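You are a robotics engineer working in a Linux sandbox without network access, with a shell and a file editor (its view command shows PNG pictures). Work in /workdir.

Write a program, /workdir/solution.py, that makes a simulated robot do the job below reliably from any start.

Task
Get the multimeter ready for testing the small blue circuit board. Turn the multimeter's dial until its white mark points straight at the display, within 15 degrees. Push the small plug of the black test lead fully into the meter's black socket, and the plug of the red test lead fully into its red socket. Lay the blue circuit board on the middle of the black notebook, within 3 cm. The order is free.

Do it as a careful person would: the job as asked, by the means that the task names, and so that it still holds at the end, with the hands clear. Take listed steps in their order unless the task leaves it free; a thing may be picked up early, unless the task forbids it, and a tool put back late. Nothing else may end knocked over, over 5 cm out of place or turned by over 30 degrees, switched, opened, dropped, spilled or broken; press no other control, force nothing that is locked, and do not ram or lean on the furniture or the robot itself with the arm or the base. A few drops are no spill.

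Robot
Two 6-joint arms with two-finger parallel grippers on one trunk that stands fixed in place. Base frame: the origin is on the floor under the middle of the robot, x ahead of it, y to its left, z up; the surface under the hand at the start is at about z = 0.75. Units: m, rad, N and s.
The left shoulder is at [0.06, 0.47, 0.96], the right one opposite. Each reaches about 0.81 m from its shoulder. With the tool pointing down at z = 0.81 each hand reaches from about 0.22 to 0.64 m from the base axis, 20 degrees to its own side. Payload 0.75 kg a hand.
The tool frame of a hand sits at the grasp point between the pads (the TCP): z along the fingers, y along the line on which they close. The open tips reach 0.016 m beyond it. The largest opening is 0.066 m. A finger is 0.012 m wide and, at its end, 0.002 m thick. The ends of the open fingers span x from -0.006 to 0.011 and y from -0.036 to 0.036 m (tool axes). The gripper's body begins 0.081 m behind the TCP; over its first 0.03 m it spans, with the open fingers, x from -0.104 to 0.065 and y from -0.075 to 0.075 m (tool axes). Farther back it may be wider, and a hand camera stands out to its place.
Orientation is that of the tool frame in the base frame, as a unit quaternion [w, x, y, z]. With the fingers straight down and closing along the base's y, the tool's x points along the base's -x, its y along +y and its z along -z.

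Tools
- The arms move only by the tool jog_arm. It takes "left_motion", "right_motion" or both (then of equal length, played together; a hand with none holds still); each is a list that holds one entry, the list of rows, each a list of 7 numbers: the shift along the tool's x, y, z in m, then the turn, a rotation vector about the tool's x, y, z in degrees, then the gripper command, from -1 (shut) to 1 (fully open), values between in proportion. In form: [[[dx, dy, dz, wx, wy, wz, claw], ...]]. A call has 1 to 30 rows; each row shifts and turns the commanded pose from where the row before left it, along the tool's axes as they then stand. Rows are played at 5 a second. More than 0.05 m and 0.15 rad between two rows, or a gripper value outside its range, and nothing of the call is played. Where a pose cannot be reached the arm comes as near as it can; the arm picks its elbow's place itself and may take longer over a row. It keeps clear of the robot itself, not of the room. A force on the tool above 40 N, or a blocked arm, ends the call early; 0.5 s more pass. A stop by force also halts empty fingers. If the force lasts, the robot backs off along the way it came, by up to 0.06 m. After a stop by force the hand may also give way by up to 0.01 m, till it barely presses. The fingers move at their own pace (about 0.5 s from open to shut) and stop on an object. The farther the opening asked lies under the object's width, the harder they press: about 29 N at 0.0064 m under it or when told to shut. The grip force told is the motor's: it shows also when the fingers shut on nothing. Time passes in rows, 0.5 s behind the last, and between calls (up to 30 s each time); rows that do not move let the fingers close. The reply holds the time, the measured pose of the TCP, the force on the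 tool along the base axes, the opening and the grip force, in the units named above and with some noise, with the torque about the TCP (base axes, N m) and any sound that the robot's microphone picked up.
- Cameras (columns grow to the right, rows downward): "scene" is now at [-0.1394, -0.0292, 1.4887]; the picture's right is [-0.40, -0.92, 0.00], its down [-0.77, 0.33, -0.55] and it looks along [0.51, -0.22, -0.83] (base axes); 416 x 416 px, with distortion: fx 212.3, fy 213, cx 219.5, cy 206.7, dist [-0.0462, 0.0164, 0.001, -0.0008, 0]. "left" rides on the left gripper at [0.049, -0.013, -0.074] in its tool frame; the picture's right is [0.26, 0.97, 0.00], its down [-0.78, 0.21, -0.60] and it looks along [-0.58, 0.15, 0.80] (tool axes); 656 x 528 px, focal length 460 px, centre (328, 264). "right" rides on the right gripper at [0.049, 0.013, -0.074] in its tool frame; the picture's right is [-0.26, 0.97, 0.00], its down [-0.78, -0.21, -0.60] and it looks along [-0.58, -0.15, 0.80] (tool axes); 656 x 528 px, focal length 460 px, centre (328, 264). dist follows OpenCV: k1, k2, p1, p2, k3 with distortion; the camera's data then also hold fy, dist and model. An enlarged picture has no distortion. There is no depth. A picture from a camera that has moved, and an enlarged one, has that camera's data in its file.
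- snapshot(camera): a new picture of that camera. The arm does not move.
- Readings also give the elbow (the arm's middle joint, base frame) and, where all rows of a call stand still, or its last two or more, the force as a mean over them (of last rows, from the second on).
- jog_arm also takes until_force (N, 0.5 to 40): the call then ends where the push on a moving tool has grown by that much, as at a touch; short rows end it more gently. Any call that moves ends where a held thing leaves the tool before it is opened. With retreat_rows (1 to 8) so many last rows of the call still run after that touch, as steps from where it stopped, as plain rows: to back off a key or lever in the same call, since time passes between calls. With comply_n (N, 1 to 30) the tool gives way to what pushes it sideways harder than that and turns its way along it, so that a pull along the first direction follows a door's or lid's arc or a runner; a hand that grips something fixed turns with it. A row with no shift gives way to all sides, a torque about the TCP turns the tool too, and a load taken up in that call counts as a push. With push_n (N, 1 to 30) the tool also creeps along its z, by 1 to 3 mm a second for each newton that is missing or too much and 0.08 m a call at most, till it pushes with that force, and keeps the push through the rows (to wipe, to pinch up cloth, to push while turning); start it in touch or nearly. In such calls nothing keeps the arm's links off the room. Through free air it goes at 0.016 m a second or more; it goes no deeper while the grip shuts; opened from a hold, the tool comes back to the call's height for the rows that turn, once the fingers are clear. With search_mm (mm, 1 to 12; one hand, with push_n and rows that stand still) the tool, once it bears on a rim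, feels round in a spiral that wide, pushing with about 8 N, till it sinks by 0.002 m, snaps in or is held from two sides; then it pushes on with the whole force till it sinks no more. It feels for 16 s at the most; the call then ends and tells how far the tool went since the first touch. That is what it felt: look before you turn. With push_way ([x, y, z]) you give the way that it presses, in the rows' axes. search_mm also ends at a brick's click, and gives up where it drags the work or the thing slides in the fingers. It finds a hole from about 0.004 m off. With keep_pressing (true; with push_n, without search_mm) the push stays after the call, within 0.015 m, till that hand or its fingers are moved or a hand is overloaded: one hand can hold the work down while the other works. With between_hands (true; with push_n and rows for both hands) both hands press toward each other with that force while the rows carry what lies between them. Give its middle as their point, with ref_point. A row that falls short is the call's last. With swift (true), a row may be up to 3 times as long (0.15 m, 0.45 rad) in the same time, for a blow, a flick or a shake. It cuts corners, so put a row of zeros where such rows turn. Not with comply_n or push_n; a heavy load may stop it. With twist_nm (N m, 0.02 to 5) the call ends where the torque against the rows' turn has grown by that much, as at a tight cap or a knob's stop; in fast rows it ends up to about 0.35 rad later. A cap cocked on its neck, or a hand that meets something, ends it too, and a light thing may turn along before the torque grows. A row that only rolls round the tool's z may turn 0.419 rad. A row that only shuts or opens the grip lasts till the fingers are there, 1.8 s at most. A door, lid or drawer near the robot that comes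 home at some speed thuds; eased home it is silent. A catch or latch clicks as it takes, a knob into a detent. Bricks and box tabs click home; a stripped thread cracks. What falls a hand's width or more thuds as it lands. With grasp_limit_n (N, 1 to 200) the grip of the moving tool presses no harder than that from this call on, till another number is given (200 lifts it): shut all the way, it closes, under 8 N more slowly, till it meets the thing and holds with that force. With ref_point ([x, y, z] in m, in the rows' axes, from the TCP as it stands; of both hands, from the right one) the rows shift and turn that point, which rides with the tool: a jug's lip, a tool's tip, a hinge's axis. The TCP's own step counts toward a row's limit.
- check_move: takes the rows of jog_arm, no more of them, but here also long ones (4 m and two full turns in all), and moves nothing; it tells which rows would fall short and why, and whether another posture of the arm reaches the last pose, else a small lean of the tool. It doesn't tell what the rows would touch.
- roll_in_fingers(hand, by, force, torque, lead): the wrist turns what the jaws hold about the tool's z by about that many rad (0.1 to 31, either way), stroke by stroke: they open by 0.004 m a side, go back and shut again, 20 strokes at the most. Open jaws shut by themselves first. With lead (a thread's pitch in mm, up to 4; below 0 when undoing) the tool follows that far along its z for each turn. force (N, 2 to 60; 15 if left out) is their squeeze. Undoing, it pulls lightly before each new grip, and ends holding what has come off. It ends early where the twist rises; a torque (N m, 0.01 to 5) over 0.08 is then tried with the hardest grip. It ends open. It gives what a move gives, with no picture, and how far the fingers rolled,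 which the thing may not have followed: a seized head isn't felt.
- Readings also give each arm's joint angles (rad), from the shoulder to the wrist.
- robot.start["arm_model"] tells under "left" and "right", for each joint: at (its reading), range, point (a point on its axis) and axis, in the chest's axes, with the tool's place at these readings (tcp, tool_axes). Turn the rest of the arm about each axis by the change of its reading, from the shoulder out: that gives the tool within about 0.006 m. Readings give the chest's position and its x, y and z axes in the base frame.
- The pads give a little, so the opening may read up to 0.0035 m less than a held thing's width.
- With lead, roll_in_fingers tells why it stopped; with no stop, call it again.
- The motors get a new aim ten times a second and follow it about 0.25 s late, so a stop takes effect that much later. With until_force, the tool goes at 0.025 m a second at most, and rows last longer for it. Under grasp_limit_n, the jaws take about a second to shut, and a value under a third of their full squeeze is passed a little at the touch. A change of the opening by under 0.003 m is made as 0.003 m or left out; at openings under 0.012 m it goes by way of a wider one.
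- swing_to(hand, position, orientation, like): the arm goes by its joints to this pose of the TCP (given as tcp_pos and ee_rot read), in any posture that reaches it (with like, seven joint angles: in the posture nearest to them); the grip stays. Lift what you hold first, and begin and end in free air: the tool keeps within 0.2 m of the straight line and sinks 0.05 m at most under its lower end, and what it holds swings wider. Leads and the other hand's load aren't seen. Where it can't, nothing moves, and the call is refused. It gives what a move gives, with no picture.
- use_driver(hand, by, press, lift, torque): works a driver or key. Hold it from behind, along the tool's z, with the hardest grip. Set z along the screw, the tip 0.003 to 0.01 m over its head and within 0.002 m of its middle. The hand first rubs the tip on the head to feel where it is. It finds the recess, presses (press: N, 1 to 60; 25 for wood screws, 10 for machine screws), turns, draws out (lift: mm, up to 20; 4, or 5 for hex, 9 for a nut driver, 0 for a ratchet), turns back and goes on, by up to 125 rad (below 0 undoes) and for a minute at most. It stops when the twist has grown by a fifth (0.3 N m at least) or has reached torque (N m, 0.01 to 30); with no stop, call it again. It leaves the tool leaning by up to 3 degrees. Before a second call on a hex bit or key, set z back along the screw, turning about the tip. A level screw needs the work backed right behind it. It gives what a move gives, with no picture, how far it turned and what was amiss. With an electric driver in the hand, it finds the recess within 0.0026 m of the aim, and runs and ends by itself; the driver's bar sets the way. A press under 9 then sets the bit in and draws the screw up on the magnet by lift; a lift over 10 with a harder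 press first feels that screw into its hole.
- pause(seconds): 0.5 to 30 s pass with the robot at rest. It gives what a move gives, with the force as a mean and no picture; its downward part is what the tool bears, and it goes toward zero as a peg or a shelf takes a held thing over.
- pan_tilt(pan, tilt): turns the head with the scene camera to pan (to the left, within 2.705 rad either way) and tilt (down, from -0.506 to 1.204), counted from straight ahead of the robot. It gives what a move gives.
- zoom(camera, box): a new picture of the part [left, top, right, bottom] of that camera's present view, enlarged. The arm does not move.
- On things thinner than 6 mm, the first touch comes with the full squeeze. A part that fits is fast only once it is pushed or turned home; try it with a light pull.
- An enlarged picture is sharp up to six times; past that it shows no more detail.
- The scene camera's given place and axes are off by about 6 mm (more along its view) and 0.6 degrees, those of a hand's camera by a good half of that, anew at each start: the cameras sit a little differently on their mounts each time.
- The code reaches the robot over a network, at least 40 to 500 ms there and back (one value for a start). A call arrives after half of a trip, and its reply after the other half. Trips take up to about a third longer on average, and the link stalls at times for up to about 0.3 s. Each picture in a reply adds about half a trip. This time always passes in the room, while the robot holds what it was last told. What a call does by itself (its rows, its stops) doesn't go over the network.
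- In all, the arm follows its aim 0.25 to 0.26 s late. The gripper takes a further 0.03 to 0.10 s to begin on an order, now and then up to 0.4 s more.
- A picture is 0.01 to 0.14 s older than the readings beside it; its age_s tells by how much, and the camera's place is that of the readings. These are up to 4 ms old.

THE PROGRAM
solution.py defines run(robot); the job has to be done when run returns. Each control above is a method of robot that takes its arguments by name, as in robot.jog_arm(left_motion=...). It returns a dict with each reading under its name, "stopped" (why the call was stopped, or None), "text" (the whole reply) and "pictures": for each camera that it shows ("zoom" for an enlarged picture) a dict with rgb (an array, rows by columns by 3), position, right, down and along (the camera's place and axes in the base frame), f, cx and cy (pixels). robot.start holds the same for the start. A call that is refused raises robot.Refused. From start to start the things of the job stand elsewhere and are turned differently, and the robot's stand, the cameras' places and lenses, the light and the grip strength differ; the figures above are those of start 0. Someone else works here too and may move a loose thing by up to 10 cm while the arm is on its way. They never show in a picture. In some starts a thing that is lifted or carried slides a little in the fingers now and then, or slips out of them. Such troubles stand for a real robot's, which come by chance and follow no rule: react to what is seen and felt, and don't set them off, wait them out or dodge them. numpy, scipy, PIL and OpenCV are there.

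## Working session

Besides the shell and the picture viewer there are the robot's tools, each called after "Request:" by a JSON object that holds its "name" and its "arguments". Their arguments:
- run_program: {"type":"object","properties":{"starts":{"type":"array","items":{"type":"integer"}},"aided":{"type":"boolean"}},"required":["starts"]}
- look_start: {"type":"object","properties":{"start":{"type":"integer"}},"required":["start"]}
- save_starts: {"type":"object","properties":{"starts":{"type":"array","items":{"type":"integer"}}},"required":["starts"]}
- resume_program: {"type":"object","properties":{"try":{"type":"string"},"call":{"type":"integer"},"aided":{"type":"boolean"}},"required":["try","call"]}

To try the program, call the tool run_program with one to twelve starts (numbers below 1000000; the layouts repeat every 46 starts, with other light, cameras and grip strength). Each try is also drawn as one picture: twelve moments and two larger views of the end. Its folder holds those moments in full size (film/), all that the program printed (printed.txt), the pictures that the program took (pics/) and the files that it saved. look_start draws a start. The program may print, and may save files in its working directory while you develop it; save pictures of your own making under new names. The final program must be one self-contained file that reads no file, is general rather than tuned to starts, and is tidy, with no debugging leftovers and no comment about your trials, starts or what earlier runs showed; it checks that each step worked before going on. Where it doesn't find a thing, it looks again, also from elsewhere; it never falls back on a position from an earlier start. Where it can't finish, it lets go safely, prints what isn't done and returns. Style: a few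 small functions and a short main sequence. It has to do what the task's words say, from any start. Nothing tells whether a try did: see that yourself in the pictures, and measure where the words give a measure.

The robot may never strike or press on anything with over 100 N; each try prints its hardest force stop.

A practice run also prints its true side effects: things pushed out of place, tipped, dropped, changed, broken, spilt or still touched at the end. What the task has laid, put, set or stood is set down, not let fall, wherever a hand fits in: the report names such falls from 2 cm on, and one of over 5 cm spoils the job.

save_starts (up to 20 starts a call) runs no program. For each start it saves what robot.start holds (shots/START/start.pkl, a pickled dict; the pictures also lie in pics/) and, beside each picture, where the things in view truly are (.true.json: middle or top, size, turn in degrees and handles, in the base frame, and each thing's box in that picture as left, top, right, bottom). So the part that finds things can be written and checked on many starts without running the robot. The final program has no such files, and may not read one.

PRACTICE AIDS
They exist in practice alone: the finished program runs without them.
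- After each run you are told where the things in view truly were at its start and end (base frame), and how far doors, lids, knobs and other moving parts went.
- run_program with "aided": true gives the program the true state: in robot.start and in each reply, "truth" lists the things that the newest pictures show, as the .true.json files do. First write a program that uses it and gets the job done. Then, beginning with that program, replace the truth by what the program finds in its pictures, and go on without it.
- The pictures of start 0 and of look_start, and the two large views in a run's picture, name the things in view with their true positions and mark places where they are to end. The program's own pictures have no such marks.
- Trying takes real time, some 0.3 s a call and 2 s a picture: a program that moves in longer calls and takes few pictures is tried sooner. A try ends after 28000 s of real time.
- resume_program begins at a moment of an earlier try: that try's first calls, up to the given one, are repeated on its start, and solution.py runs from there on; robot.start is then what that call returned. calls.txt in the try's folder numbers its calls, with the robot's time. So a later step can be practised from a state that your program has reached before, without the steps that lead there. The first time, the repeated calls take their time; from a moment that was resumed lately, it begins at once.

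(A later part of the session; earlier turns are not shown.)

Request:
{"name": "run_program", "arguments": {"starts": [0,2,3,5,6,7], "aided": true}}

```text
start 0: the program ran to its end; ended at 531 s after 228 calls; force stops 0; side effects: meter was pushed out of place; picture: runs/026_start0/film.png
truly, at the start (base frame, m): range dial middle [0.349, -0.048, 0.78], turned to 45.0 degrees (shut 0.0, open 270.0); multimeter middle [0.353, -0.048, 0.763], turned -95.0 degrees; salvaged circuit board middle [0.3, -0.166, 0.754], turned -109.0 degrees; notebook middle [0.59, -0.138, 0.756], turned -90.0 degrees; test probe middle [0.348, 0.19, 0.755], turned -90.0 degrees; small battery middle [0.479, 0.138, 0.759], turned -78.0 degrees; case screw middle [0.502, 0.057, 0.756], turned 50.0 degrees; case screw middle [0.516, 0.047, 0.756], turned -50.0 degrees; power resistor middle [0.486, -0.408, 0.758], turned -84.0 degrees; test lead middle [0.27, -0.082, 0.753]; ruler middle [0.426, -0.36, 0.751], turned -90.0 degrees; small battery middle [0.461, 0.196, 0.759], turned -87.0 degrees; test lead middle [0.244, 0.162, 0.743]; case screw middle [0.529, 0.056, 0.756], turned 5.0 degrees; screw tray middle [0.525, 0.05, 0.756], turned -94.0 degrees; small battery middle [0.524, 0.139, 0.759], turned -98.0 degrees
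truly, at the end (base frame, m): range dial middle [0.355, -0.059, 0.78], turned to 135.0 degrees (shut 0.0, open 270.0); test lead plug middle [0.361, -0.115, 0.784], turned 82.0 degrees; multimeter middle [0.356, -0.055, 0.763], turned -9.0 degrees; test lead plug middle [0.364, -0.089, 0.784], turned -93.0 degrees; salvaged circuit board middle [0.591, -0.134, 0.767], turned -148.0 degrees; notebook middle [0.59, -0.138, 0.756], turned -90.0 degrees; test probe middle [0.292, -0.26, 0.755], turned -90.0 degrees; spare circuit board middle [0.37, -0.24, 0.754], turned -90.0 degrees; test probe middle [0.348, 0.19, 0.755], turned -90.0 degrees; steel parts dish middle [0.3, -0.48, 0.771], turned -90.0 degrees; test lead middle [0.286, 0.141, 0.756]; ruler middle [0.426, -0.36, 0.751], turned -90.0 degrees; small battery middle [0.461, 0.196, 0.759], turned -87.0 degrees; test lead middle [0.28, -0.064, 0.755]; power resistor middle [0.486, -0.408, 0.758], turned -84.0 degrees; small battery middle [0.495, 0.195, 0.759], turned -91.0 degrees
truly, parts that move: range dial turns from 0 (shut) to 270 (open) degrees: 45 at the start, 44.3 to 135.2 on the way, 135 at the end
Trying again: the multimeter is not where it was seen.
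Trying again: the multimeter is not where it was seen.
Trying again: the multimeter is not where it was seen.
Not done: nothing.
PLAN board right [ 308.2 -174.7  767.5] yaw -110.0 z [ 0.089  0.243 -0.966] 0.032 [ 596.1 -150.6  780.8] yaw -
PLAN black 0.01 right flip 0 tilt 12 swing 0
PUSH 14 True [ 4.3  4.5 22.7]
RESULT right True 0.076 [ 0.7  0.  -0.7 -0.1  0.   0.7]
SEATED black 1.58 [-0.7 -0.4  0.2 -1.   1.8  1.4]
PLAN red 0.62 right flip 0 tilt 2 swing 0
PUSH 21 True [ 1.1  2.9 17.6]
RESULT right True 0.111 [ 1.1 -0.6 -1.5 -1.6 -0.   4.8]
SEATED red 1.33 [ 0.1  0.1  0.8 -0.6 -0.2  5.5]

start 2: the program ran to its end; ended at 2063 s after 822 calls; force stops 2, the hardest at 44 N; side effects: none; picture: runs/026_start2/film.png
truly, at the start (base frame, m): range dial middle [0.366, -0.05, 0.78], turned to 45.0 degrees (shut 0.0, open 270.0); multimeter middle [0.37, -0.05, 0.763], turned -90.0 degrees; salvaged circuit board middle [0.346, -0.128, 0.754], turned 168.0 degrees; notebook middle [0.603, -0.176, 0.756], turned -180.0 degrees; test probe middle [0.352, 0.14, 0.755], turned -90.0 degrees; test lead middle [0.296, 0.144, 0.752]; small battery middle [0.479, 0.088, 0.759], turned -78.0 degrees; small battery middle [0.461, 0.146, 0.759], turned -87.0 degrees; test lead middle [0.279, -0.054, 0.754]; case screw middle [0.502, 0.008, 0.756], turned 50.0 degrees; small battery middle [0.495, 0.145, 0.759], turned -91.0 degrees; glass fuse middle [0.492, -0.352, 0.757], turned -98.0 degrees; small battery middle [0.524, 0.089, 0.759], turned -98.0 degrees; battery tray middle [0.51, 0.12, 0.758], turned -88.0 degrees; spare circuit board middle [0.37, -0.29, 0.754], turned -90.0 degrees; case screw middle [0.516, -0.003, 0.756], turned -50.0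 degrees
truly, at the end (base frame, m): range dial middle [0.365, -0.041, 0.78], turned to 45.1 degrees (shut 0.0, open 270.0); test lead plug middle [0.514, -0.176, 0.758], turned 180.0 degrees; multimeter middle [0.369, -0.041, 0.763], turned -92.0 degrees; test lead plug middle [0.332, 0.086, 0.757], turned 143.0 degrees; salvaged circuit board middle [0.591, -0.174, 0.767], turned 119.0 degrees; notebook middle [0.603, -0.176, 0.756], turned -180.0 degrees; test probe middle [0.288, -0.31, 0.755], turned -90.0 degrees; spare circuit board middle [0.37, -0.29, 0.754], turned -90.0 degrees; test lead middle [0.312, 0.16, 0.752]; test probe middle [0.352, 0.14, 0.755], turned -90.0 degrees; ruler middle [0.426, -0.41, 0.751], turned -90.0 degrees; steel parts dish middle [0.3, -0.53, 0.771], turned -90.0 degrees; test lead middle [0.376, -0.114, 0.756]; plastic jug middle [0.384, 0.587, 0.818], turned -10.0 degrees; computer tower middle [0.602, 0.366, 0.935], turned -90.0 degrees; small battery middle [0.461, 0.146, 0.759], turned -87.0 degrees
truly, parts that move: range dial turns from 0 (shut) to 270 (open) degrees: 45 at the start, 44.3 to 45.4 on the way, 45.1 at the end
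Trying again: the multimeter is not where it was seen.
Trying again: the multimeter is not where it was seen.
Trying again: the multimeter is not where it was seen.
Trying again: the multimeter is not where it was seen.
Trying again: the red plug is not where it was seen.
Trying again: the red plug was not found.
Trying again: the red plug was not found.
Trying again: the red plug was not found.
Trying again: the red plug was not found.
Trying again: the red plug was not found.
Trying again: the red plug was not found.
Trying again: the black plug was not found.
Trying again: a place is out of both cameras' reach.
Trying again: the black plug was not found.
Trying again: the black plug was not found.
Trying again: the black plug was not found.
Trying again: the black plug was not found.
Trying again: the black plug was not found.
Trying again: the black plug was not found.
Not done: the dial, the red plug, the black plug.
PLAN board right [ 324.6 -137.3  767.5] yaw -46.0 z [-0.18   0.186 -0.966] 0.042 [ 587.5 -176.9  780.8] yaw -1
PLAN red 1.1 left flip 180 tilt 22 swing 90
STOP left [ 3.9 -8.3  2.7] 0.059 stopped in row 2 (left hand): the force on the tool passed its limit at 44 N 
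PUSH 45 False [ 3.9 -8.3  2.7]
RESULT left False 0.059 [ 7.4  0.7 -0.3 -1.3  1.8 -1.7]
STOP left [ 4.6 -6.5 -0.8] 0.081 stopped in row 2 (left hand): the force on the tool passed its limit at 40 N 
PUSH 36 False [ 4.6 -6.5 -0.8]
RESULT left False 0.081 [ 4.6  3.   0.6  0.   7.6 -1.4]
STOPOVER [330.  90. 750.] yaw -30.0 z [0. 0. 1.]
PLAN red 1.0 left flip 0 tilt 22 swing -30

start 3: the program crashed; ended at 333 s after 142 calls; force stops 0; side effects: meter was pushed out of place; picture: runs/026_start3/film.png
truly, at the start (base frame, m): range dial middle [0.28, -0.019, 0.78], turned to 45.0 degrees (shut 0.0, open 270.0); test lead plug middle [0.408, -0.117, 0.758], turned 94.0 degrees; multimeter middle [0.276, -0.019, 0.763], turned 95.0 degrees; salvaged circuit board middle [0.39, -0.036, 0.754], turned -16.0 degrees; notebook middle [0.56, -0.13, 0.756], turned -90.0 degrees; spare circuit board middle [0.37, -0.24, 0.754], turned -90.0 degrees; test probe middle [0.292, -0.26, 0.755], turned -89.0 degrees; glass fuse middle [0.492, -0.303, 0.757], turned -98.0 degrees; ruler middle [0.426, -0.36, 0.751], turned -90.0 degrees; blown fuse middle [0.532, -0.304, 0.757], turned -88.0 degrees; test lead middle [0.285, -0.018, 0.758]; glass fuse middle [0.572, -0.305, 0.757], turned -78.0 degrees; test probe middle [0.348, 0.19, 0.755], turned -90.0 degrees; parts tray middle [0.535, -0.37, 0.758], turned -92.0 degrees; test lead middle [0.285, 0.225, 0.753]; power resistor middle [0.53, -0.41, 0.758], turned -89.0 degrees
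truly, at the end (base frame, m): range dial middle [0.286, -0.019, 0.78], turned to 135.1 degrees (shut 0.0, open 270.0); test lead plug middle [0.306, -0.071, 0.784], turned 123.0 degrees; multimeter middle [0.285, -0.015, 0.763], turned 4.0 degrees; salvaged circuit board middle [0.56, -0.131, 0.767], turned 36.0 degrees; notebook middle [0.56, -0.13, 0.756], turned -90.0 degrees; test lead middle [0.285, 0.225, 0.753]; test probe middle [0.348, 0.19, 0.755], turned -90.0 degrees; small battery middle [0.461, 0.196, 0.759], turned -87.0 degrees; small battery middle [0.479, 0.138, 0.759], turned -78.0 degrees; small battery middle [0.495, 0.195, 0.759], turned -91.0 degrees; test lead middle [0.274, -0.012, 0.755]; battery tray middle [0.51, 0.17, 0.758], turned -88.0 degrees; test probe middle [0.292, -0.26, 0.755], turned -89.0 degrees; small battery middle [0.529, 0.195, 0.759], turned -95.0 degrees; small battery middle [0.524, 0.139, 0.759], turned -98.0 degrees; case screw middle [0.502, 0.057, 0.756], turned 50.0 degrees
truly, parts that move: range dial turns from 0 (shut) to 270 (open) degrees: 45 at the start, 44.4 to 135.1 on the way, 135.1 at the end
Trying again: the multimeter is not where it was seen.
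Trying again: a place is out of both cameras' reach.
Traceback (most recent call last):
  File "solution.py", line 1289, in run
    done[f"the {colour} plug"] = persist(bench, plug_in, colour)
                                 ~~~~~~~^^^^^^^^^^^^^^^^^^^^^^^^
  File "solution.py", line 1275, in persist
    bench.find_meter()
    ~~~~~~~~~~~~~~~~^^
  File "solution.py", line 850, in find_meter
    for view, _ in self.views():
                   ~~~~~~~~~~^^
  File "solution.py", line 843, in views
    yield self.survey(), ()
          ~~~~~~~~~~~^^
  File "solution.py", line 835, in survey
    self.park(arm)
    ~~~~~~~~~^^^^^
  File "solution.py", line 818, in park
    arm.travel(home, self.blocks)
                     ^^^^^^^^^^^
  File "solution.py", line 811, in blocks
    blocks += [(self.meter @ place @ frame([7 * MM, 0, 0]), np.array([12, 5, 15]) * MM) for place in self.seated.values()]
                ~~~~~~~~~~~^~~~~~~
ValueError: matmul: Input operand 0 does not have enough dimensions (has 0, gufunc core with signature (n?,k),(k,m?)->(n?,m?) requires 1)

start 5: the program ran to its end; ended at 379 s after 172 calls; force stops 0; side effects: meter was pushed out of place; picture: runs/026_start5/film.png
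truly, at the start (base frame, m): range dial middle [0.415, -0.021, 0.78], turned to 45.0 degrees (shut 0.0, open 270.0); test lead plug middle [0.361, -0.161, 0.757], turned 60.0 degrees; multimeter middle [0.416, -0.017, 0.763], turned -20.0 degrees; test lead plug middle [0.284, 0.18, 0.757], turned 28.0 degrees; salvaged circuit board middle [0.433, -0.126, 0.754], turned 111.0 degrees; notebook middle [0.627, -0.116, 0.756], turned -112.0 degrees; test probe middle [0.342, -0.26, 0.755], turned -90.0 degrees; spare circuit board middle [0.42, -0.24, 0.754], turned -90.0 degrees; test lead middle [0.255, -0.049, 0.743]; glass fuse middle [0.542, -0.303, 0.757], turned -98.0 degrees; ruler middle [0.476, -0.36, 0.751], turned -90.0 degrees; blown fuse middle [0.582, -0.304, 0.757], turned -88.0 degrees; test probe middle [0.398, 0.19, 0.755], turned -90.0 degrees; test lead middle [0.304, 0.242, 0.75]; glass fuse middle [0.622, -0.305, 0.757], turned -78.0 degrees; parts tray middle [0.585, -0.37, 0.758], turned -92.0 degrees
truly, at the end (base frame, m): range dial middle [0.413, -0.019, 0.78], turned to 134.9 degrees (shut 0.0, open 270.0); test lead plug middle [0.371, -0.056, 0.784], turned 25.0 degrees; multimeter middle [0.417, -0.018, 0.763], turned -63.0 degrees; test lead plug middle [0.394, -0.05, 0.784], turned 147.0 degrees; salvaged circuit board middle [0.62, -0.116, 0.767], turned 123.0 degrees; notebook middle [0.627, -0.116, 0.756], turned -112.0 degrees; test probe middle [0.342, -0.26, 0.755], turned -90.0 degrees; steel parts dish middle [0.35, -0.48, 0.771], turned -90.0 degrees; test probe middle [0.398, 0.19, 0.755], turned -90.0 degrees; spare circuit board middle [0.42, -0.24, 0.754], turned -90.0 degrees; ruler middle [0.476, -0.36, 0.751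], turned -90.0 degrees; small battery middle [0.511, 0.196, 0.759], turned -87.0 degrees; test lead middle [0.366, 0.054, 0.762]; test lead middle [0.253, -0.041, 0.743]; glass fuse middle [0.542, -0.303, 0.757], turned -98.0 degrees; power resistor middle [0.536, -0.408, 0.758], turned -84.0 degrees
truly, parts that move: range dial turns from 0 (shut) to 270 (open) degrees: 45 at the start, 44.4 to 134.9 on the way, 134.9 at the end
Trying again: the multimeter is not where it was seen.
Not done: nothing.
PLAN board right [ 438.2 -122.8  767.5] yaw -160.0 z [ 0.243  0.089 -0.966] 0.042 [ 614.8 -116.8  780.3] yaw -
PLAN red 2.77 left flip 0 tilt 22 swing -90
PUSH 21 True [ 16.5 -23.8  21.6]
RESULT left True 0.048 [ -3.5  -1.4   2.3  -0.9   6.2 -10.3]
SEATED red 0.77 [-0.4 -0.   0.4 -0.4  2.1 -1.6]
PLAN black 0.37 right flip 180 tilt 12 swing 0
PUSH 28 True [ 1.6 -1.5 24.8]
RESULT right True 0.084 [-0.8 -0.5  0.  -1.4  1.8 -1. ]
SEATED black 1.21 [-0.3  0.1 -0.  -0.2  0.4 -1.4]

start 6: the program crashed; ended at 277 s after 114 calls; force stops 0; side effects: none; picture: runs/026_start6/film.png
truly, at the start (base frame, m): range dial middle [0.306, 0.128, 0.78], turned to 45.0 degrees (shut 0.0, open 270.0); multimeter middle [0.308, 0.132, 0.763], turned -29.0 degrees; salvaged circuit board middle [0.364, -0.047, 0.754], turned 32.0 degrees; notebook middle [0.52, 0.014, 0.756], turned -92.0 degrees; test probe middle [0.352, 0.29, 0.755], turned -90.0 degrees; test lead middle [0.344, 0.351, 0.754]; small battery middle [0.461, 0.296, 0.759], turned -87.0 degrees; small battery middle [0.479, 0.238, 0.759], turned -78.0 degrees; small battery middle [0.495, 0.295, 0.759], turned -91.0 degrees; battery tray middle [0.51, 0.27, 0.758], turned -88.0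 degrees; small battery middle [0.524, 0.239, 0.759], turned -98.0 degrees; case screw middle [0.502, 0.158, 0.756], turned 50.0 degrees; small battery middle [0.529, 0.295, 0.759], turned -95.0 degrees; test probe middle [0.291, -0.16, 0.756], turned -90.0 degrees; case screw middle [0.516, 0.147, 0.756], turned -50.0 degrees; case screw middle [0.529, 0.156, 0.756], turned 5.0 degrees
truly, at the end (base frame, m): range dial middle [0.304, 0.129, 0.78], turned to 135.0 degrees (shut 0.0, open 270.0); test lead plug middle [0.222, -0.068, 0.757], turned 130.0 degrees; multimeter middle [0.306, 0.132, 0.763], turned -29.0 degrees; test lead plug middle [0.301, 0.098, 0.784], turned -105.0 degrees; salvaged circuit board middle [0.514, 0.013, 0.767], turned 45.0 degrees; notebook middle [0.52, 0.014, 0.756], turned -92.0 degrees; small battery middle [0.479, 0.238, 0.759], turned -78.0 degrees; small battery middle [0.461, 0.296, 0.759], turned -87.0 degrees; small battery middle [0.495, 0.295, 0.759], turned -91.0 degrees; small battery middle [0.524, 0.239, 0.759], turned -98.0 degrees; battery tray middle [0.51, 0.27, 0.758], turned -88.0 degrees; case screw middle [0.502, 0.158, 0.756], turned 50.0 degrees; case screw middle [0.529, 0.156, 0.756], turned 5.0 degrees; test probe middle [0.352, 0.29, 0.755], turned -90.0 degrees; screw tray middle [0.525, 0.15, 0.756], turned -94.0 degrees; case screw middle [0.543, 0.144, 0.756], turned -10.0 degrees
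truly, parts that move: range dial turns from 0 (shut) to 270 (open) degrees: 45 at the start, 44.2 to 135 on the way, 135 at the end
Trying again: a place is out of both cameras' reach.
Traceback (most recent call last):
  File "solution.py", line 1289, in run
    done[f"the {colour} plug"] = persist(bench, plug_in, colour)
                                 ~~~~~~~^^^^^^^^^^^^^^^^^^^^^^^^
  File "solution.py", line 1275, in persist
    bench.find_meter()
    ~~~~~~~~~~~~~~~~^^
  File "solution.py", line 850, in find_meter
    for view, _ in self.views():
                   ~~~~~~~~~~^^
  File "solution.py", line 843, in views
    yield self.survey(), ()
          ~~~~~~~~~~~^^
  File "solution.py", line 835, in survey
    self.park(arm)
    ~~~~~~~~~^^^^^
  File "solution.py", line 818, in park
    arm.travel(home, self.blocks)
                     ^^^^^^^^^^^
  File "solution.py", line 811, in blocks
    blocks += [(self.meter @ place @ frame([7 * MM, 0, 0]), np.array([12, 5, 15]) * MM) for place in self.seated.values()]
                ~~~~~~~~~~~^~~~~~~
ValueError: matmul: Input operand 0 does not have enough dimensions (has 0, gufunc core with signature (n?,k),(k,m?)->(n?,m?) requires 1)

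start 7: the program ran to its end; ended at 384 s after 173 calls; force stops 0; side effects: meter was pushed out of place; picture: runs/026_start7/film.png
truly, at the start (base frame, m): range dial middle [0.364, -0.011, 0.78], turned to 45.0 degrees (shut 0.0, open 270.0); multimeter middle [0.36, -0.011, 0.763], turned 96.0 degrees; salvaged circuit board middle [0.307, -0.092, 0.754], turned -103.0 degrees; notebook middle [0.561, -0.112, 0.756], turned 84.0 degrees; test lead middle [0.297, 0.233, 0.754]; test probe middle [0.35, 0.24, 0.756], turned -90.0 degrees; small battery middle [0.479, 0.188, 0.759], turned -78.0 degrees; case screw middle [0.502, 0.107, 0.756], turned 50.0 degrees; test probe middle [0.292, -0.21, 0.755], turned -89.0 degrees; case screw middle [0.516, 0.097, 0.756], turned -50.0 degrees; spare circuit board middle [0.37, -0.19, 0.754], turned -90.0 degrees; small battery middle [0.461, 0.246, 0.759], turned -87.0 degrees; screw tray middle [0.525, 0.1, 0.756], turned -94.0 degrees; case screw middle [0.529, 0.106, 0.756], turned 5.0 degrees; small battery middle [0.524, 0.189, 0.759], turned -98.0 degrees; case screw middle [0.544, 0.094, 0.756], turned -10.0 degrees
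truly, at the end (base frame, m): range dial middle [0.368, -0.008, 0.78], turned to 135.0 degrees (shut 0.0, open 270.0); test lead plug middle [0.384, -0.056, 0.784], turned 22.0 degrees; multimeter middle [0.368, -0.004, 0.763], turned 9.0 degrees; test lead plug middle [0.385, -0.034, 0.784], turned -67.0 degrees; salvaged circuit board middle [0.554, -0.104, 0.767], turned -143.0 degrees; notebook middle [0.561, -0.112, 0.756], turned 84.0 degrees; steel parts dish middle [0.3, -0.43, 0.771], turned -90.0 degrees; test probe middle [0.292, -0.21, 0.755], turned -89.0 degrees; test probe middle [0.35, 0.24, 0.756], turned -90.0 degrees; test lead middle [0.317, 0.19, 0.758]; spare circuit board middle [0.37, -0.19, 0.754], turned -90.0 degrees; ruler middle [0.426, -0.31, 0.751], turned -90.0 degrees; computer power button middle [0.455, 0.547, 1.121], slid to -0.0 (shut 0.0, open 0.002); small battery middle [0.461, 0.246, 0.759], turned -87.0 degrees; power resistor middle [0.486, -0.358, 0.758], turned -84.0 degrees; glass fuse middle [0.492, -0.253, 0.757], turned -98.0 degrees
truly, parts that move: range dial turns from 0 (shut) to 270 (open) degrees: 45 at the start, 44.7 to 135 on the way, 135 at the end; computer power button slides from 0 (shut) to 2 (open) mm: -0 at the start, -0 to -0 on the way, -0 at the end
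Trying again: the multimeter is not where it was seen.
Not done: nothing.
PLAN board right [310.9 -96.9 767.5] yaw -104.0 z [ 0.063  0.251 -0.966] 0.032 [ 554.8 -114.4  780.8] yaw -144
PLAN black 1.04 right flip 0 tilt 2 swing -75
PUSH 21 True [11.5 15.6 23. ]
RESULT right True 0.056 [-1.8  0.3  1.2  0.7  3.2 -2.2]
SEATED black 1.59 [-0.2 -0.4  0.2 -0.5  0.7 -1.6]
PLAN red 0.75 left flip 180 tilt 22 swing 15
PUSH 14 True [-2.7  0.6 14.6]
RESULT left True 0.047 [-1.6 -0.5 -1.  -1.3  1.5 -0.6]
SEATED red 1.61 [ 0.1  0.1  0.9 -0.7  0.1 -0.3]
```

```bash
cd /workdir && wc -l dev/*.py && cat mk.sh && cat dev/geo.py dev/dbg.py dev/meter.py
```

```text
   279 dev/arm.py
    93 dev/arm0.py
   163 dev/arm1.py
   199 dev/arm2.py
    34 dev/base.py
   157 dev/bench.py
    89 dev/board.py
    16 dev/dbg.py
    37 dev/dial.py
    22 dev/e10.py
    15 dev/e11.py
    43 dev/e12.py
    16 dev/e13.py
     6 dev/e14.py
     9 dev/e15.py
    28 dev/e2.py
    24 dev/e3.py
    32 dev/e4.py
    83 dev/e5.py
    31 dev/e6.py
    25 dev/e7.py
    15 dev/e8.py
    23 dev/e9.py
   125 dev/geo.py
    43 dev/held.py
    23 dev/kin.py
   193 dev/lead.py
    26 dev/main.py
   145 dev/meter.py
    19 dev/off.py
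    58 dev/plug.py
    46 dev/plug0.py
    97 dev/shape.py
    28 dev/xlib.py
  2242 total
#!/bin/bash
cd /workdir/dev; cat geo.py dbg.py meter.py shape.py plug.py held.py arm.py bench.py dial.py board.py lead.py "$@" > ../solution.py; python3 -m py_compile ../solution.py
from contextlib import suppress
from itertools import product

import cv2
import numpy as np
from scipy.ndimage import gaussian_filter1d
from scipy.optimize import least_squares
from scipy.spatial.transform import Rotation

MM = 0.001
DESK = 0.75
UP = np.array([0.0, 0.0, 1.0])
PLATE_EDGE, PLATE_TOP = 0.18, 0.83


class Trouble(Exception):
    """A step went wrong and may be tried again."""


def cheapest(options, lack):
    """Of tuples that begin with a cost, the rest of the cheapest."""
    options = sorted(options, key=lambda option: option[0])
    if not options:
        raise Trouble(lack)
    return options[0][1:]


def frame(origin=(0, 0, 0), axes=np.eye(3)):
    pose = np.eye(4)
    pose[:3, :3], pose[:3, 3] = axes, origin
    return pose


def turn(axis, degrees):
    return frame(axes=Rotation.from_euler(axis, degrees, degrees=True).as_matrix())


def level(origin, yaw=0.0):
    return frame(origin) @ turn("z", yaw)


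def heading(pose):
    return np.degrees(np.arctan2(pose[1, 0], pose[0, 0]))


def inverse(pose):
    return np.linalg.inv(pose)


def apply(pose, points):
    return np.asarray(points, float) @ pose[:3, :3].T + pose[:3, 3]


def nudged(pose, step):
    """The pose shifted by step[:3] and turned by step[3:], in its own axes."""
    return pose @ frame(step[:3], Rotation.from_rotvec(step[3:]).as_matrix())


def step_to(pose, goal):
    change = inverse(pose) @ goal
    return np.r_[change[:3, 3], Rotation.from_matrix(change[:3, :3]).as_rotvec()]


def wrap(degrees):
    return (degrees + 180) % 360 - 180


def norm(vector):
    return np.linalg.norm(vector, axis=-1)


def grid(*spans):
    return np.reshape(np.meshgrid(*[np.linspace(*span) for span in spans]), (len(spans), -1)).T


def raised(pose, height):
    return frame(height * UP) @ pose


def downward(yaw, tilt=0.0):
    """Tool axes with the fingers down, the camera facing along yaw, the tips tilted forward."""
    return turn("z", yaw) @ turn("y", 180 - tilt)


class View:
    """A picture with its camera."""

    def __init__(self, picture, shift=0.0):
        axes = np.column_stack([picture["right"], picture["down"], picture["along"]])
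        self.pose = frame(picture["position"] + shift, Rotation.from_matrix(axes).as_matrix())
        self.rgb = np.asarray(picture["rgb"], np.float32)
        self.f, self.centre = picture["f"], np.array([picture["cx"], picture["cy"]])
        self.size = np.array(self.rgb.shape[1::-1])

    def project(self, points):
        local = apply(inverse(self.pose), points)
        return self.centre + self.f * local[..., :2] / np.maximum(local[..., 2:], MM)

    def on_plane(self, pixels, plane):
        """Where the rays through these pixels meet a frame's plane z = 0, in that frame."""
        camera = inverse(plane) @ self.pose
        flat = (np.asarray(pixels) - self.centre) / self.f
        rays = np.concatenate([flat, np.ones_like(flat[..., :1])], -1) @ camera[:3, :3].T
        return camera[:3, 3] - rays * camera[2, 3] / rays[..., 2:]

    def plan(self, plane, half, pitch, hiders=()):
        """The plane z = 0 of a frame as seen from straight above, and where it is in view."""
        xs, ys = (np.arange(-round(h / pitch), round(h / pitch) + 1) * pitch for h in half)
        points = apply(plane, np.dstack([*np.meshgrid(xs, -ys), np.zeros((len(ys), len(xs)))]))
        pixels = self.project(points).astype(np.float32)
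        blur = 0.4 * self.f * pitch / norm(plane[:3, 3] - self.pose[:3, 3])
        source = cv2.GaussianBlur(self.rgb, (0, 0), max(blur, 0.3))
        image = cv2.remap(source, pixels, None, cv2.INTER_LINEAR, borderMode=cv2.BORDER_REPLICATE)
        free = np.ones(self.size[::-1], np.uint8)
        for part in hiders:
            cv2.fillConvexPoly(free, cv2.convexHull(np.int32(self.project(part))), 0)
        rays = self.pose[:3, 3] - points
        past_plate = points[..., 0] + rays[..., 0] * (PLATE_TOP - points[..., 2]) / rays[..., 2] > PLATE_EDGE
        return image, (cv2.remap(free, pixels, None, cv2.INTER_NEAREST) > 0) & past_plate


def plan_point(image, pixels, pitch):
    """Plan pixels (column, row) as points of the plan's frame."""
    flat = (np.asarray(pixels, float) - (np.array(image.shape[1::-1]) - 1) / 2) * [pitch, -pitch]
    return np.concatenate([flat, np.zeros_like(flat[..., :1])], -1)


def trace(*words):
    print(*words)


def show(pose):
    return f"{np.round(pose[:3, 3] * 1e3, 1)} yaw {heading(pose):.1f} z {np.round(pose[:3, 2], 3)}"


def draw(view, pose, parts, hiders=(), image=None, colour=(0, 255, 0)):
    image = np.ascontiguousarray(np.clip(view.rgb, 0, 255).astype(np.uint8)) if image is None else image
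    points, normals = outline(view, pose, parts, hiders)
    for p in view.project(apply(pose, points)):
        cv2.circle(image, np.int32(p * 8), 10, colour, -1, cv2.LINE_AA, 3)
    return image

FACE_Z = DESK + 26 * MM
FACE_HALF = (34 * MM, 68 * MM)
FACE_PITCH = 0.25 * MM
BAR_TOP = 11 * MM
SOCKETS = {"red": np.array([14, -34, 0.7]) * MM, "black": np.array([14, -48, 0.7]) * MM}
# What is printed on the meter: word, left, right, foot and top in tenths of a mm from the dial's axis.
WORDS = [("Corvitap", -221, -59, 586, 622), ("MX", 151, 221, 587, 621), ("CONT", -40, 41, 232, 254),
         ("20V", -206, -137, 159, 185), ("200", 132, 185, 162, 183), ("2V", -266, -220, 16, 42),
         ("20k", 203, 254, 19, 40), ("OFF", -208, -132, -185, -158), ("DIODE", 132, 211, -181, -162),
         ("250", -273, -211, -337, -310), ("V", -201, -173, -337, -310), ("MAX", -165, -82, -337, -310),
         ("V", -49, -20, -344, -313), ("DIGITAL", -241, -118, -422, -401), ("COM", -54, 35, -476, -450),
         ("MULTIMETER", -282, -74, -460, -437), ("2000", -275, -207, -496, -474), ("COUNT", -196, -82, -496, -474)]


def arc(x, y, radius, first=0, last=360):
    angles = np.radians(np.linspace(first, last, 40))
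    return np.column_stack([x + radius * np.cos(angles), y + radius * np.sin(angles)])


def meter_sketch(half, pitch):
    """A drawing of the meter's face from straight above, in grey."""
    image = np.full((2001, 2001), 160, np.uint8)

    def line(points, grey=200, width=0.75):
        pixels = [np.int32(np.round(np.multiply(points, [10, -10]) + 1000))]
        cv2.polylines(image, pixels, False, grey, round(width * 10)) if width else cv2.fillPoly(image, pixels, grey)

    def box(left, low, right, high):
        return [(left, low), (right, low), (right, high), (left, high), (left, low)]

    line(box(-33.3, -57.8, 33.3, 65.7), 62, 0)
    line(box(-24.5, 36.4, 24.5, 56.3), 160, 0)
    line(box(-29.4, -25.3, 29.4, 30.2))
    line([(20, -32.8), (25.5, -32.8), (25.5, -46.4), (20, -46.4)])
    for first, last in [(121, 193), (77, 103), (-13, 59), (-58, -32)]:
        line(arc(0, 0, 19.7, first, last), 170, 0.6)
    for angle in range(-45, 226, 45):
        line([arc(0, 0, radius, angle)[0] for radius in (17.2, 19)], 200, 1.0)
    for x, y, radius, grey in [(14, -34, 5.1, 100), (14, -34, 2.2, 10), (14, -48, 2.2, 10)]:
        line(arc(x, y, radius), grey, 0)
    for word, left, right, low, high in WORDS:
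        text = cv2.putText(np.zeros((200, 1200), np.uint8), word, (20, 150), cv2.FONT_HERSHEY_SIMPLEX, 4, 150, 19)
        x, y, width, height = cv2.boundingRect(text)
        place = image[1000 - high:1000 - low, 1000 + left:1000 + right]
        place += cv2.resize(text[y:y + height, x:x + width], place.shape[::-1], interpolation=cv2.INTER_AREA)
    above = View(dict(rgb=np.dstack([image] * 3), position=UP, right=[1, 0, 0], down=[0, -1, 0], along=-UP,
                      f=10000, cx=1000, cy=1000))
    return above.plan(np.eye(4), half, pitch)[0]


def detail(image, pitch, size):
    """Log brightness without what is wider than size."""
    grey = np.log(image.mean(-1) + 25)
    return grey - cv2.GaussianBlur(grey, (0, 0), size / pitch)


def subpixel_peak(scores):
    _, top, _, (x, y) = cv2.minMaxLoc(scores)
    if not (0 < x < scores.shape[1] - 1 and 0 < y < scores.shape[0] - 1):
        return 0.0, np.zeros(2)
    cuts = np.array([scores[y, x - 1:x + 2], scores[y - 1:y + 2, x]])
    bend = np.minimum(cuts[:, 0] - 2 * cuts[:, 1] + cuts[:, 2], -1e-6)
    return top, [x, y] + (cuts[:, 0] - cuts[:, 2]) / (2 * bend) - (len(scores) - 1) / 2


class Face:
    """The meter's face as a pattern of patches by which its pose is found in a picture."""

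    PATCH = 16

    def __init__(self):
        self.pattern = detail(meter_sketch(FACE_HALF, FACE_PITCH), FACE_PITCH, 2 * MM)
        spots = plan_point(self.pattern, np.dstack(np.indices(self.pattern.shape)[::-1]), FACE_PITCH) / MM
        mask = (norm(spots) > 20) & (abs(spots[..., 0]) < 30.5) & (abs(spots[..., 1] - 4) < 58)
        corners = cv2.goodFeaturesToTrack(self.pattern, 120, 0.02, 12, mask=np.uint8(mask), blockSize=13)
        self.corners = np.int32(corners[:, 0])

    def matches(self, view, pose, reach):
        """Points of the face and the pixels at which the view shows them."""
        pad = round(reach / FACE_PITCH) + self.PATCH
        image, seen = view.plan(pose, np.add(FACE_HALF, pad * FACE_PITCH), FACE_PITCH)
        now = detail(image, FACE_PITCH, 2 * MM)
        pairs = []
        for corner in self.corners:
            x, y = corner
            patch = cv2.getRectSubPix(self.pattern, (2 * self.PATCH + 1,) * 2, (float(x), float(y)))
            window = now[y:y + 2 * pad + 1, x:x + 2 * pad + 1]
            score, shift = subpixel_peak(cv2.matchTemplate(window, patch, cv2.TM_CCOEFF_NORMED))
            if score > 0.62 and seen[int(y + pad + shift[1]), int(x + pad + shift[0])]:
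                pairs.append([corner, corner + shift])
        points = plan_point(self.pattern, np.reshape(pairs, (-1, 2, 2)), FACE_PITCH)
        return points[:, 0], view.project(apply(pose, points[:, 1]))

    def track(self, view, pose, reaches=(6 * MM, 3 * MM, 1.5 * MM, 1 * MM)):
        """The face's pose in the view, from a guess, and the number of patches that agree."""
        guess, agree = pose, 0
        for reach in reaches:
            points, pixels = self.matches(view, pose, reach)
            if len(points) < 5:
                return guess, 0
            scale = norm(pose[:3, 3] - view.pose[:3, 3]) / view.f

            def misses(step):
                moved = nudged(pose, step)
                prior = step_to(guess, moved) / [0.1, 0.1, 0.1, 0.3, 0.3, 0.3]
                return np.r_[(view.project(apply(moved, points)) - pixels).ravel() * scale / (reach / 6), prior]

            fit = least_squares(misses, np.zeros(6), loss="cauchy", x_scale=[1, 1, 1, 20, 20, 20])
            pose = nudged(pose, fit.x)
            agree = np.sum(norm(view.project(apply(pose, points)) - pixels) * scale < 0.35 * MM)
        return pose, agree


def spot_meter(view, guess, reach, yaws, heights=(0,)):
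    """Score and pose of the best likeness of the meter's face within reach of a guess."""
    def features(image):
        return np.tanh(4 * detail(cv2.GaussianBlur(image, (0, 0), 0.8), MM, 3 * MM))

    template, found = features(meter_sketch((0.05, 0.08), MM))[15:-15, 18:-18], []
    template -= template.mean()
    energy = np.sum(template ** 2)
    for plane in (raised(guess, height) for height in heights):
        image, seen = view.plan(plane, (reach + 0.075,) * 2, MM)
        image = features(image) * seen
        for yaw in yaws:
            matrix = cv2.getRotationMatrix2D((np.array(image.shape) - 1) / 2, -float(yaw), 1)
            turned = cv2.warpAffine(image, matrix, image.shape)
            spread = cv2.boxFilter(turned ** 2, -1, template.shape[::-1], normalize=False)[65:-65, 32:-32]
            scores = cv2.matchTemplate(turned, template, cv2.TM_CCORR) / np.sqrt((spread + 0.1 * energy) * energy)
            _, score, _, pixel = cv2.minMaxLoc(scores)
            found.append((score, plane @ turn("z", yaw) @ frame(plan_point(scores, pixel, MM))))
    return max(found, key=lambda entry: entry[0])


def mark_direction(view, meter):
    """The yaw of the dial's white mark in the meter's frame, or None where it does not show."""
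    yaws = np.arange(360)
    spots = grid((9 * MM, 14.5 * MM, 12), (-2 * MM, 2 * MM, 3), (BAR_TOP, BAR_TOP, 1))
    pixels = np.float32([view.project(apply(meter @ turn("z", yaw), spots)) for yaw in yaws])
    shade = cv2.remap(np.log(view.rgb.min(-1) + 25), pixels, None, cv2.INTER_LINEAR).reshape(-1, 3, 12)
    stripe = np.percentile(shade[:, 1] - np.maximum(shade[:, 0], shade[:, 2]), 25, axis=1)
    stripe = gaussian_filter1d(stripe, 2, mode="wrap")
    trace("mark", np.argmax(stripe), round(stripe.max(), 2))
    return np.argmax(stripe) if stripe.max() > 0.15 else None
```

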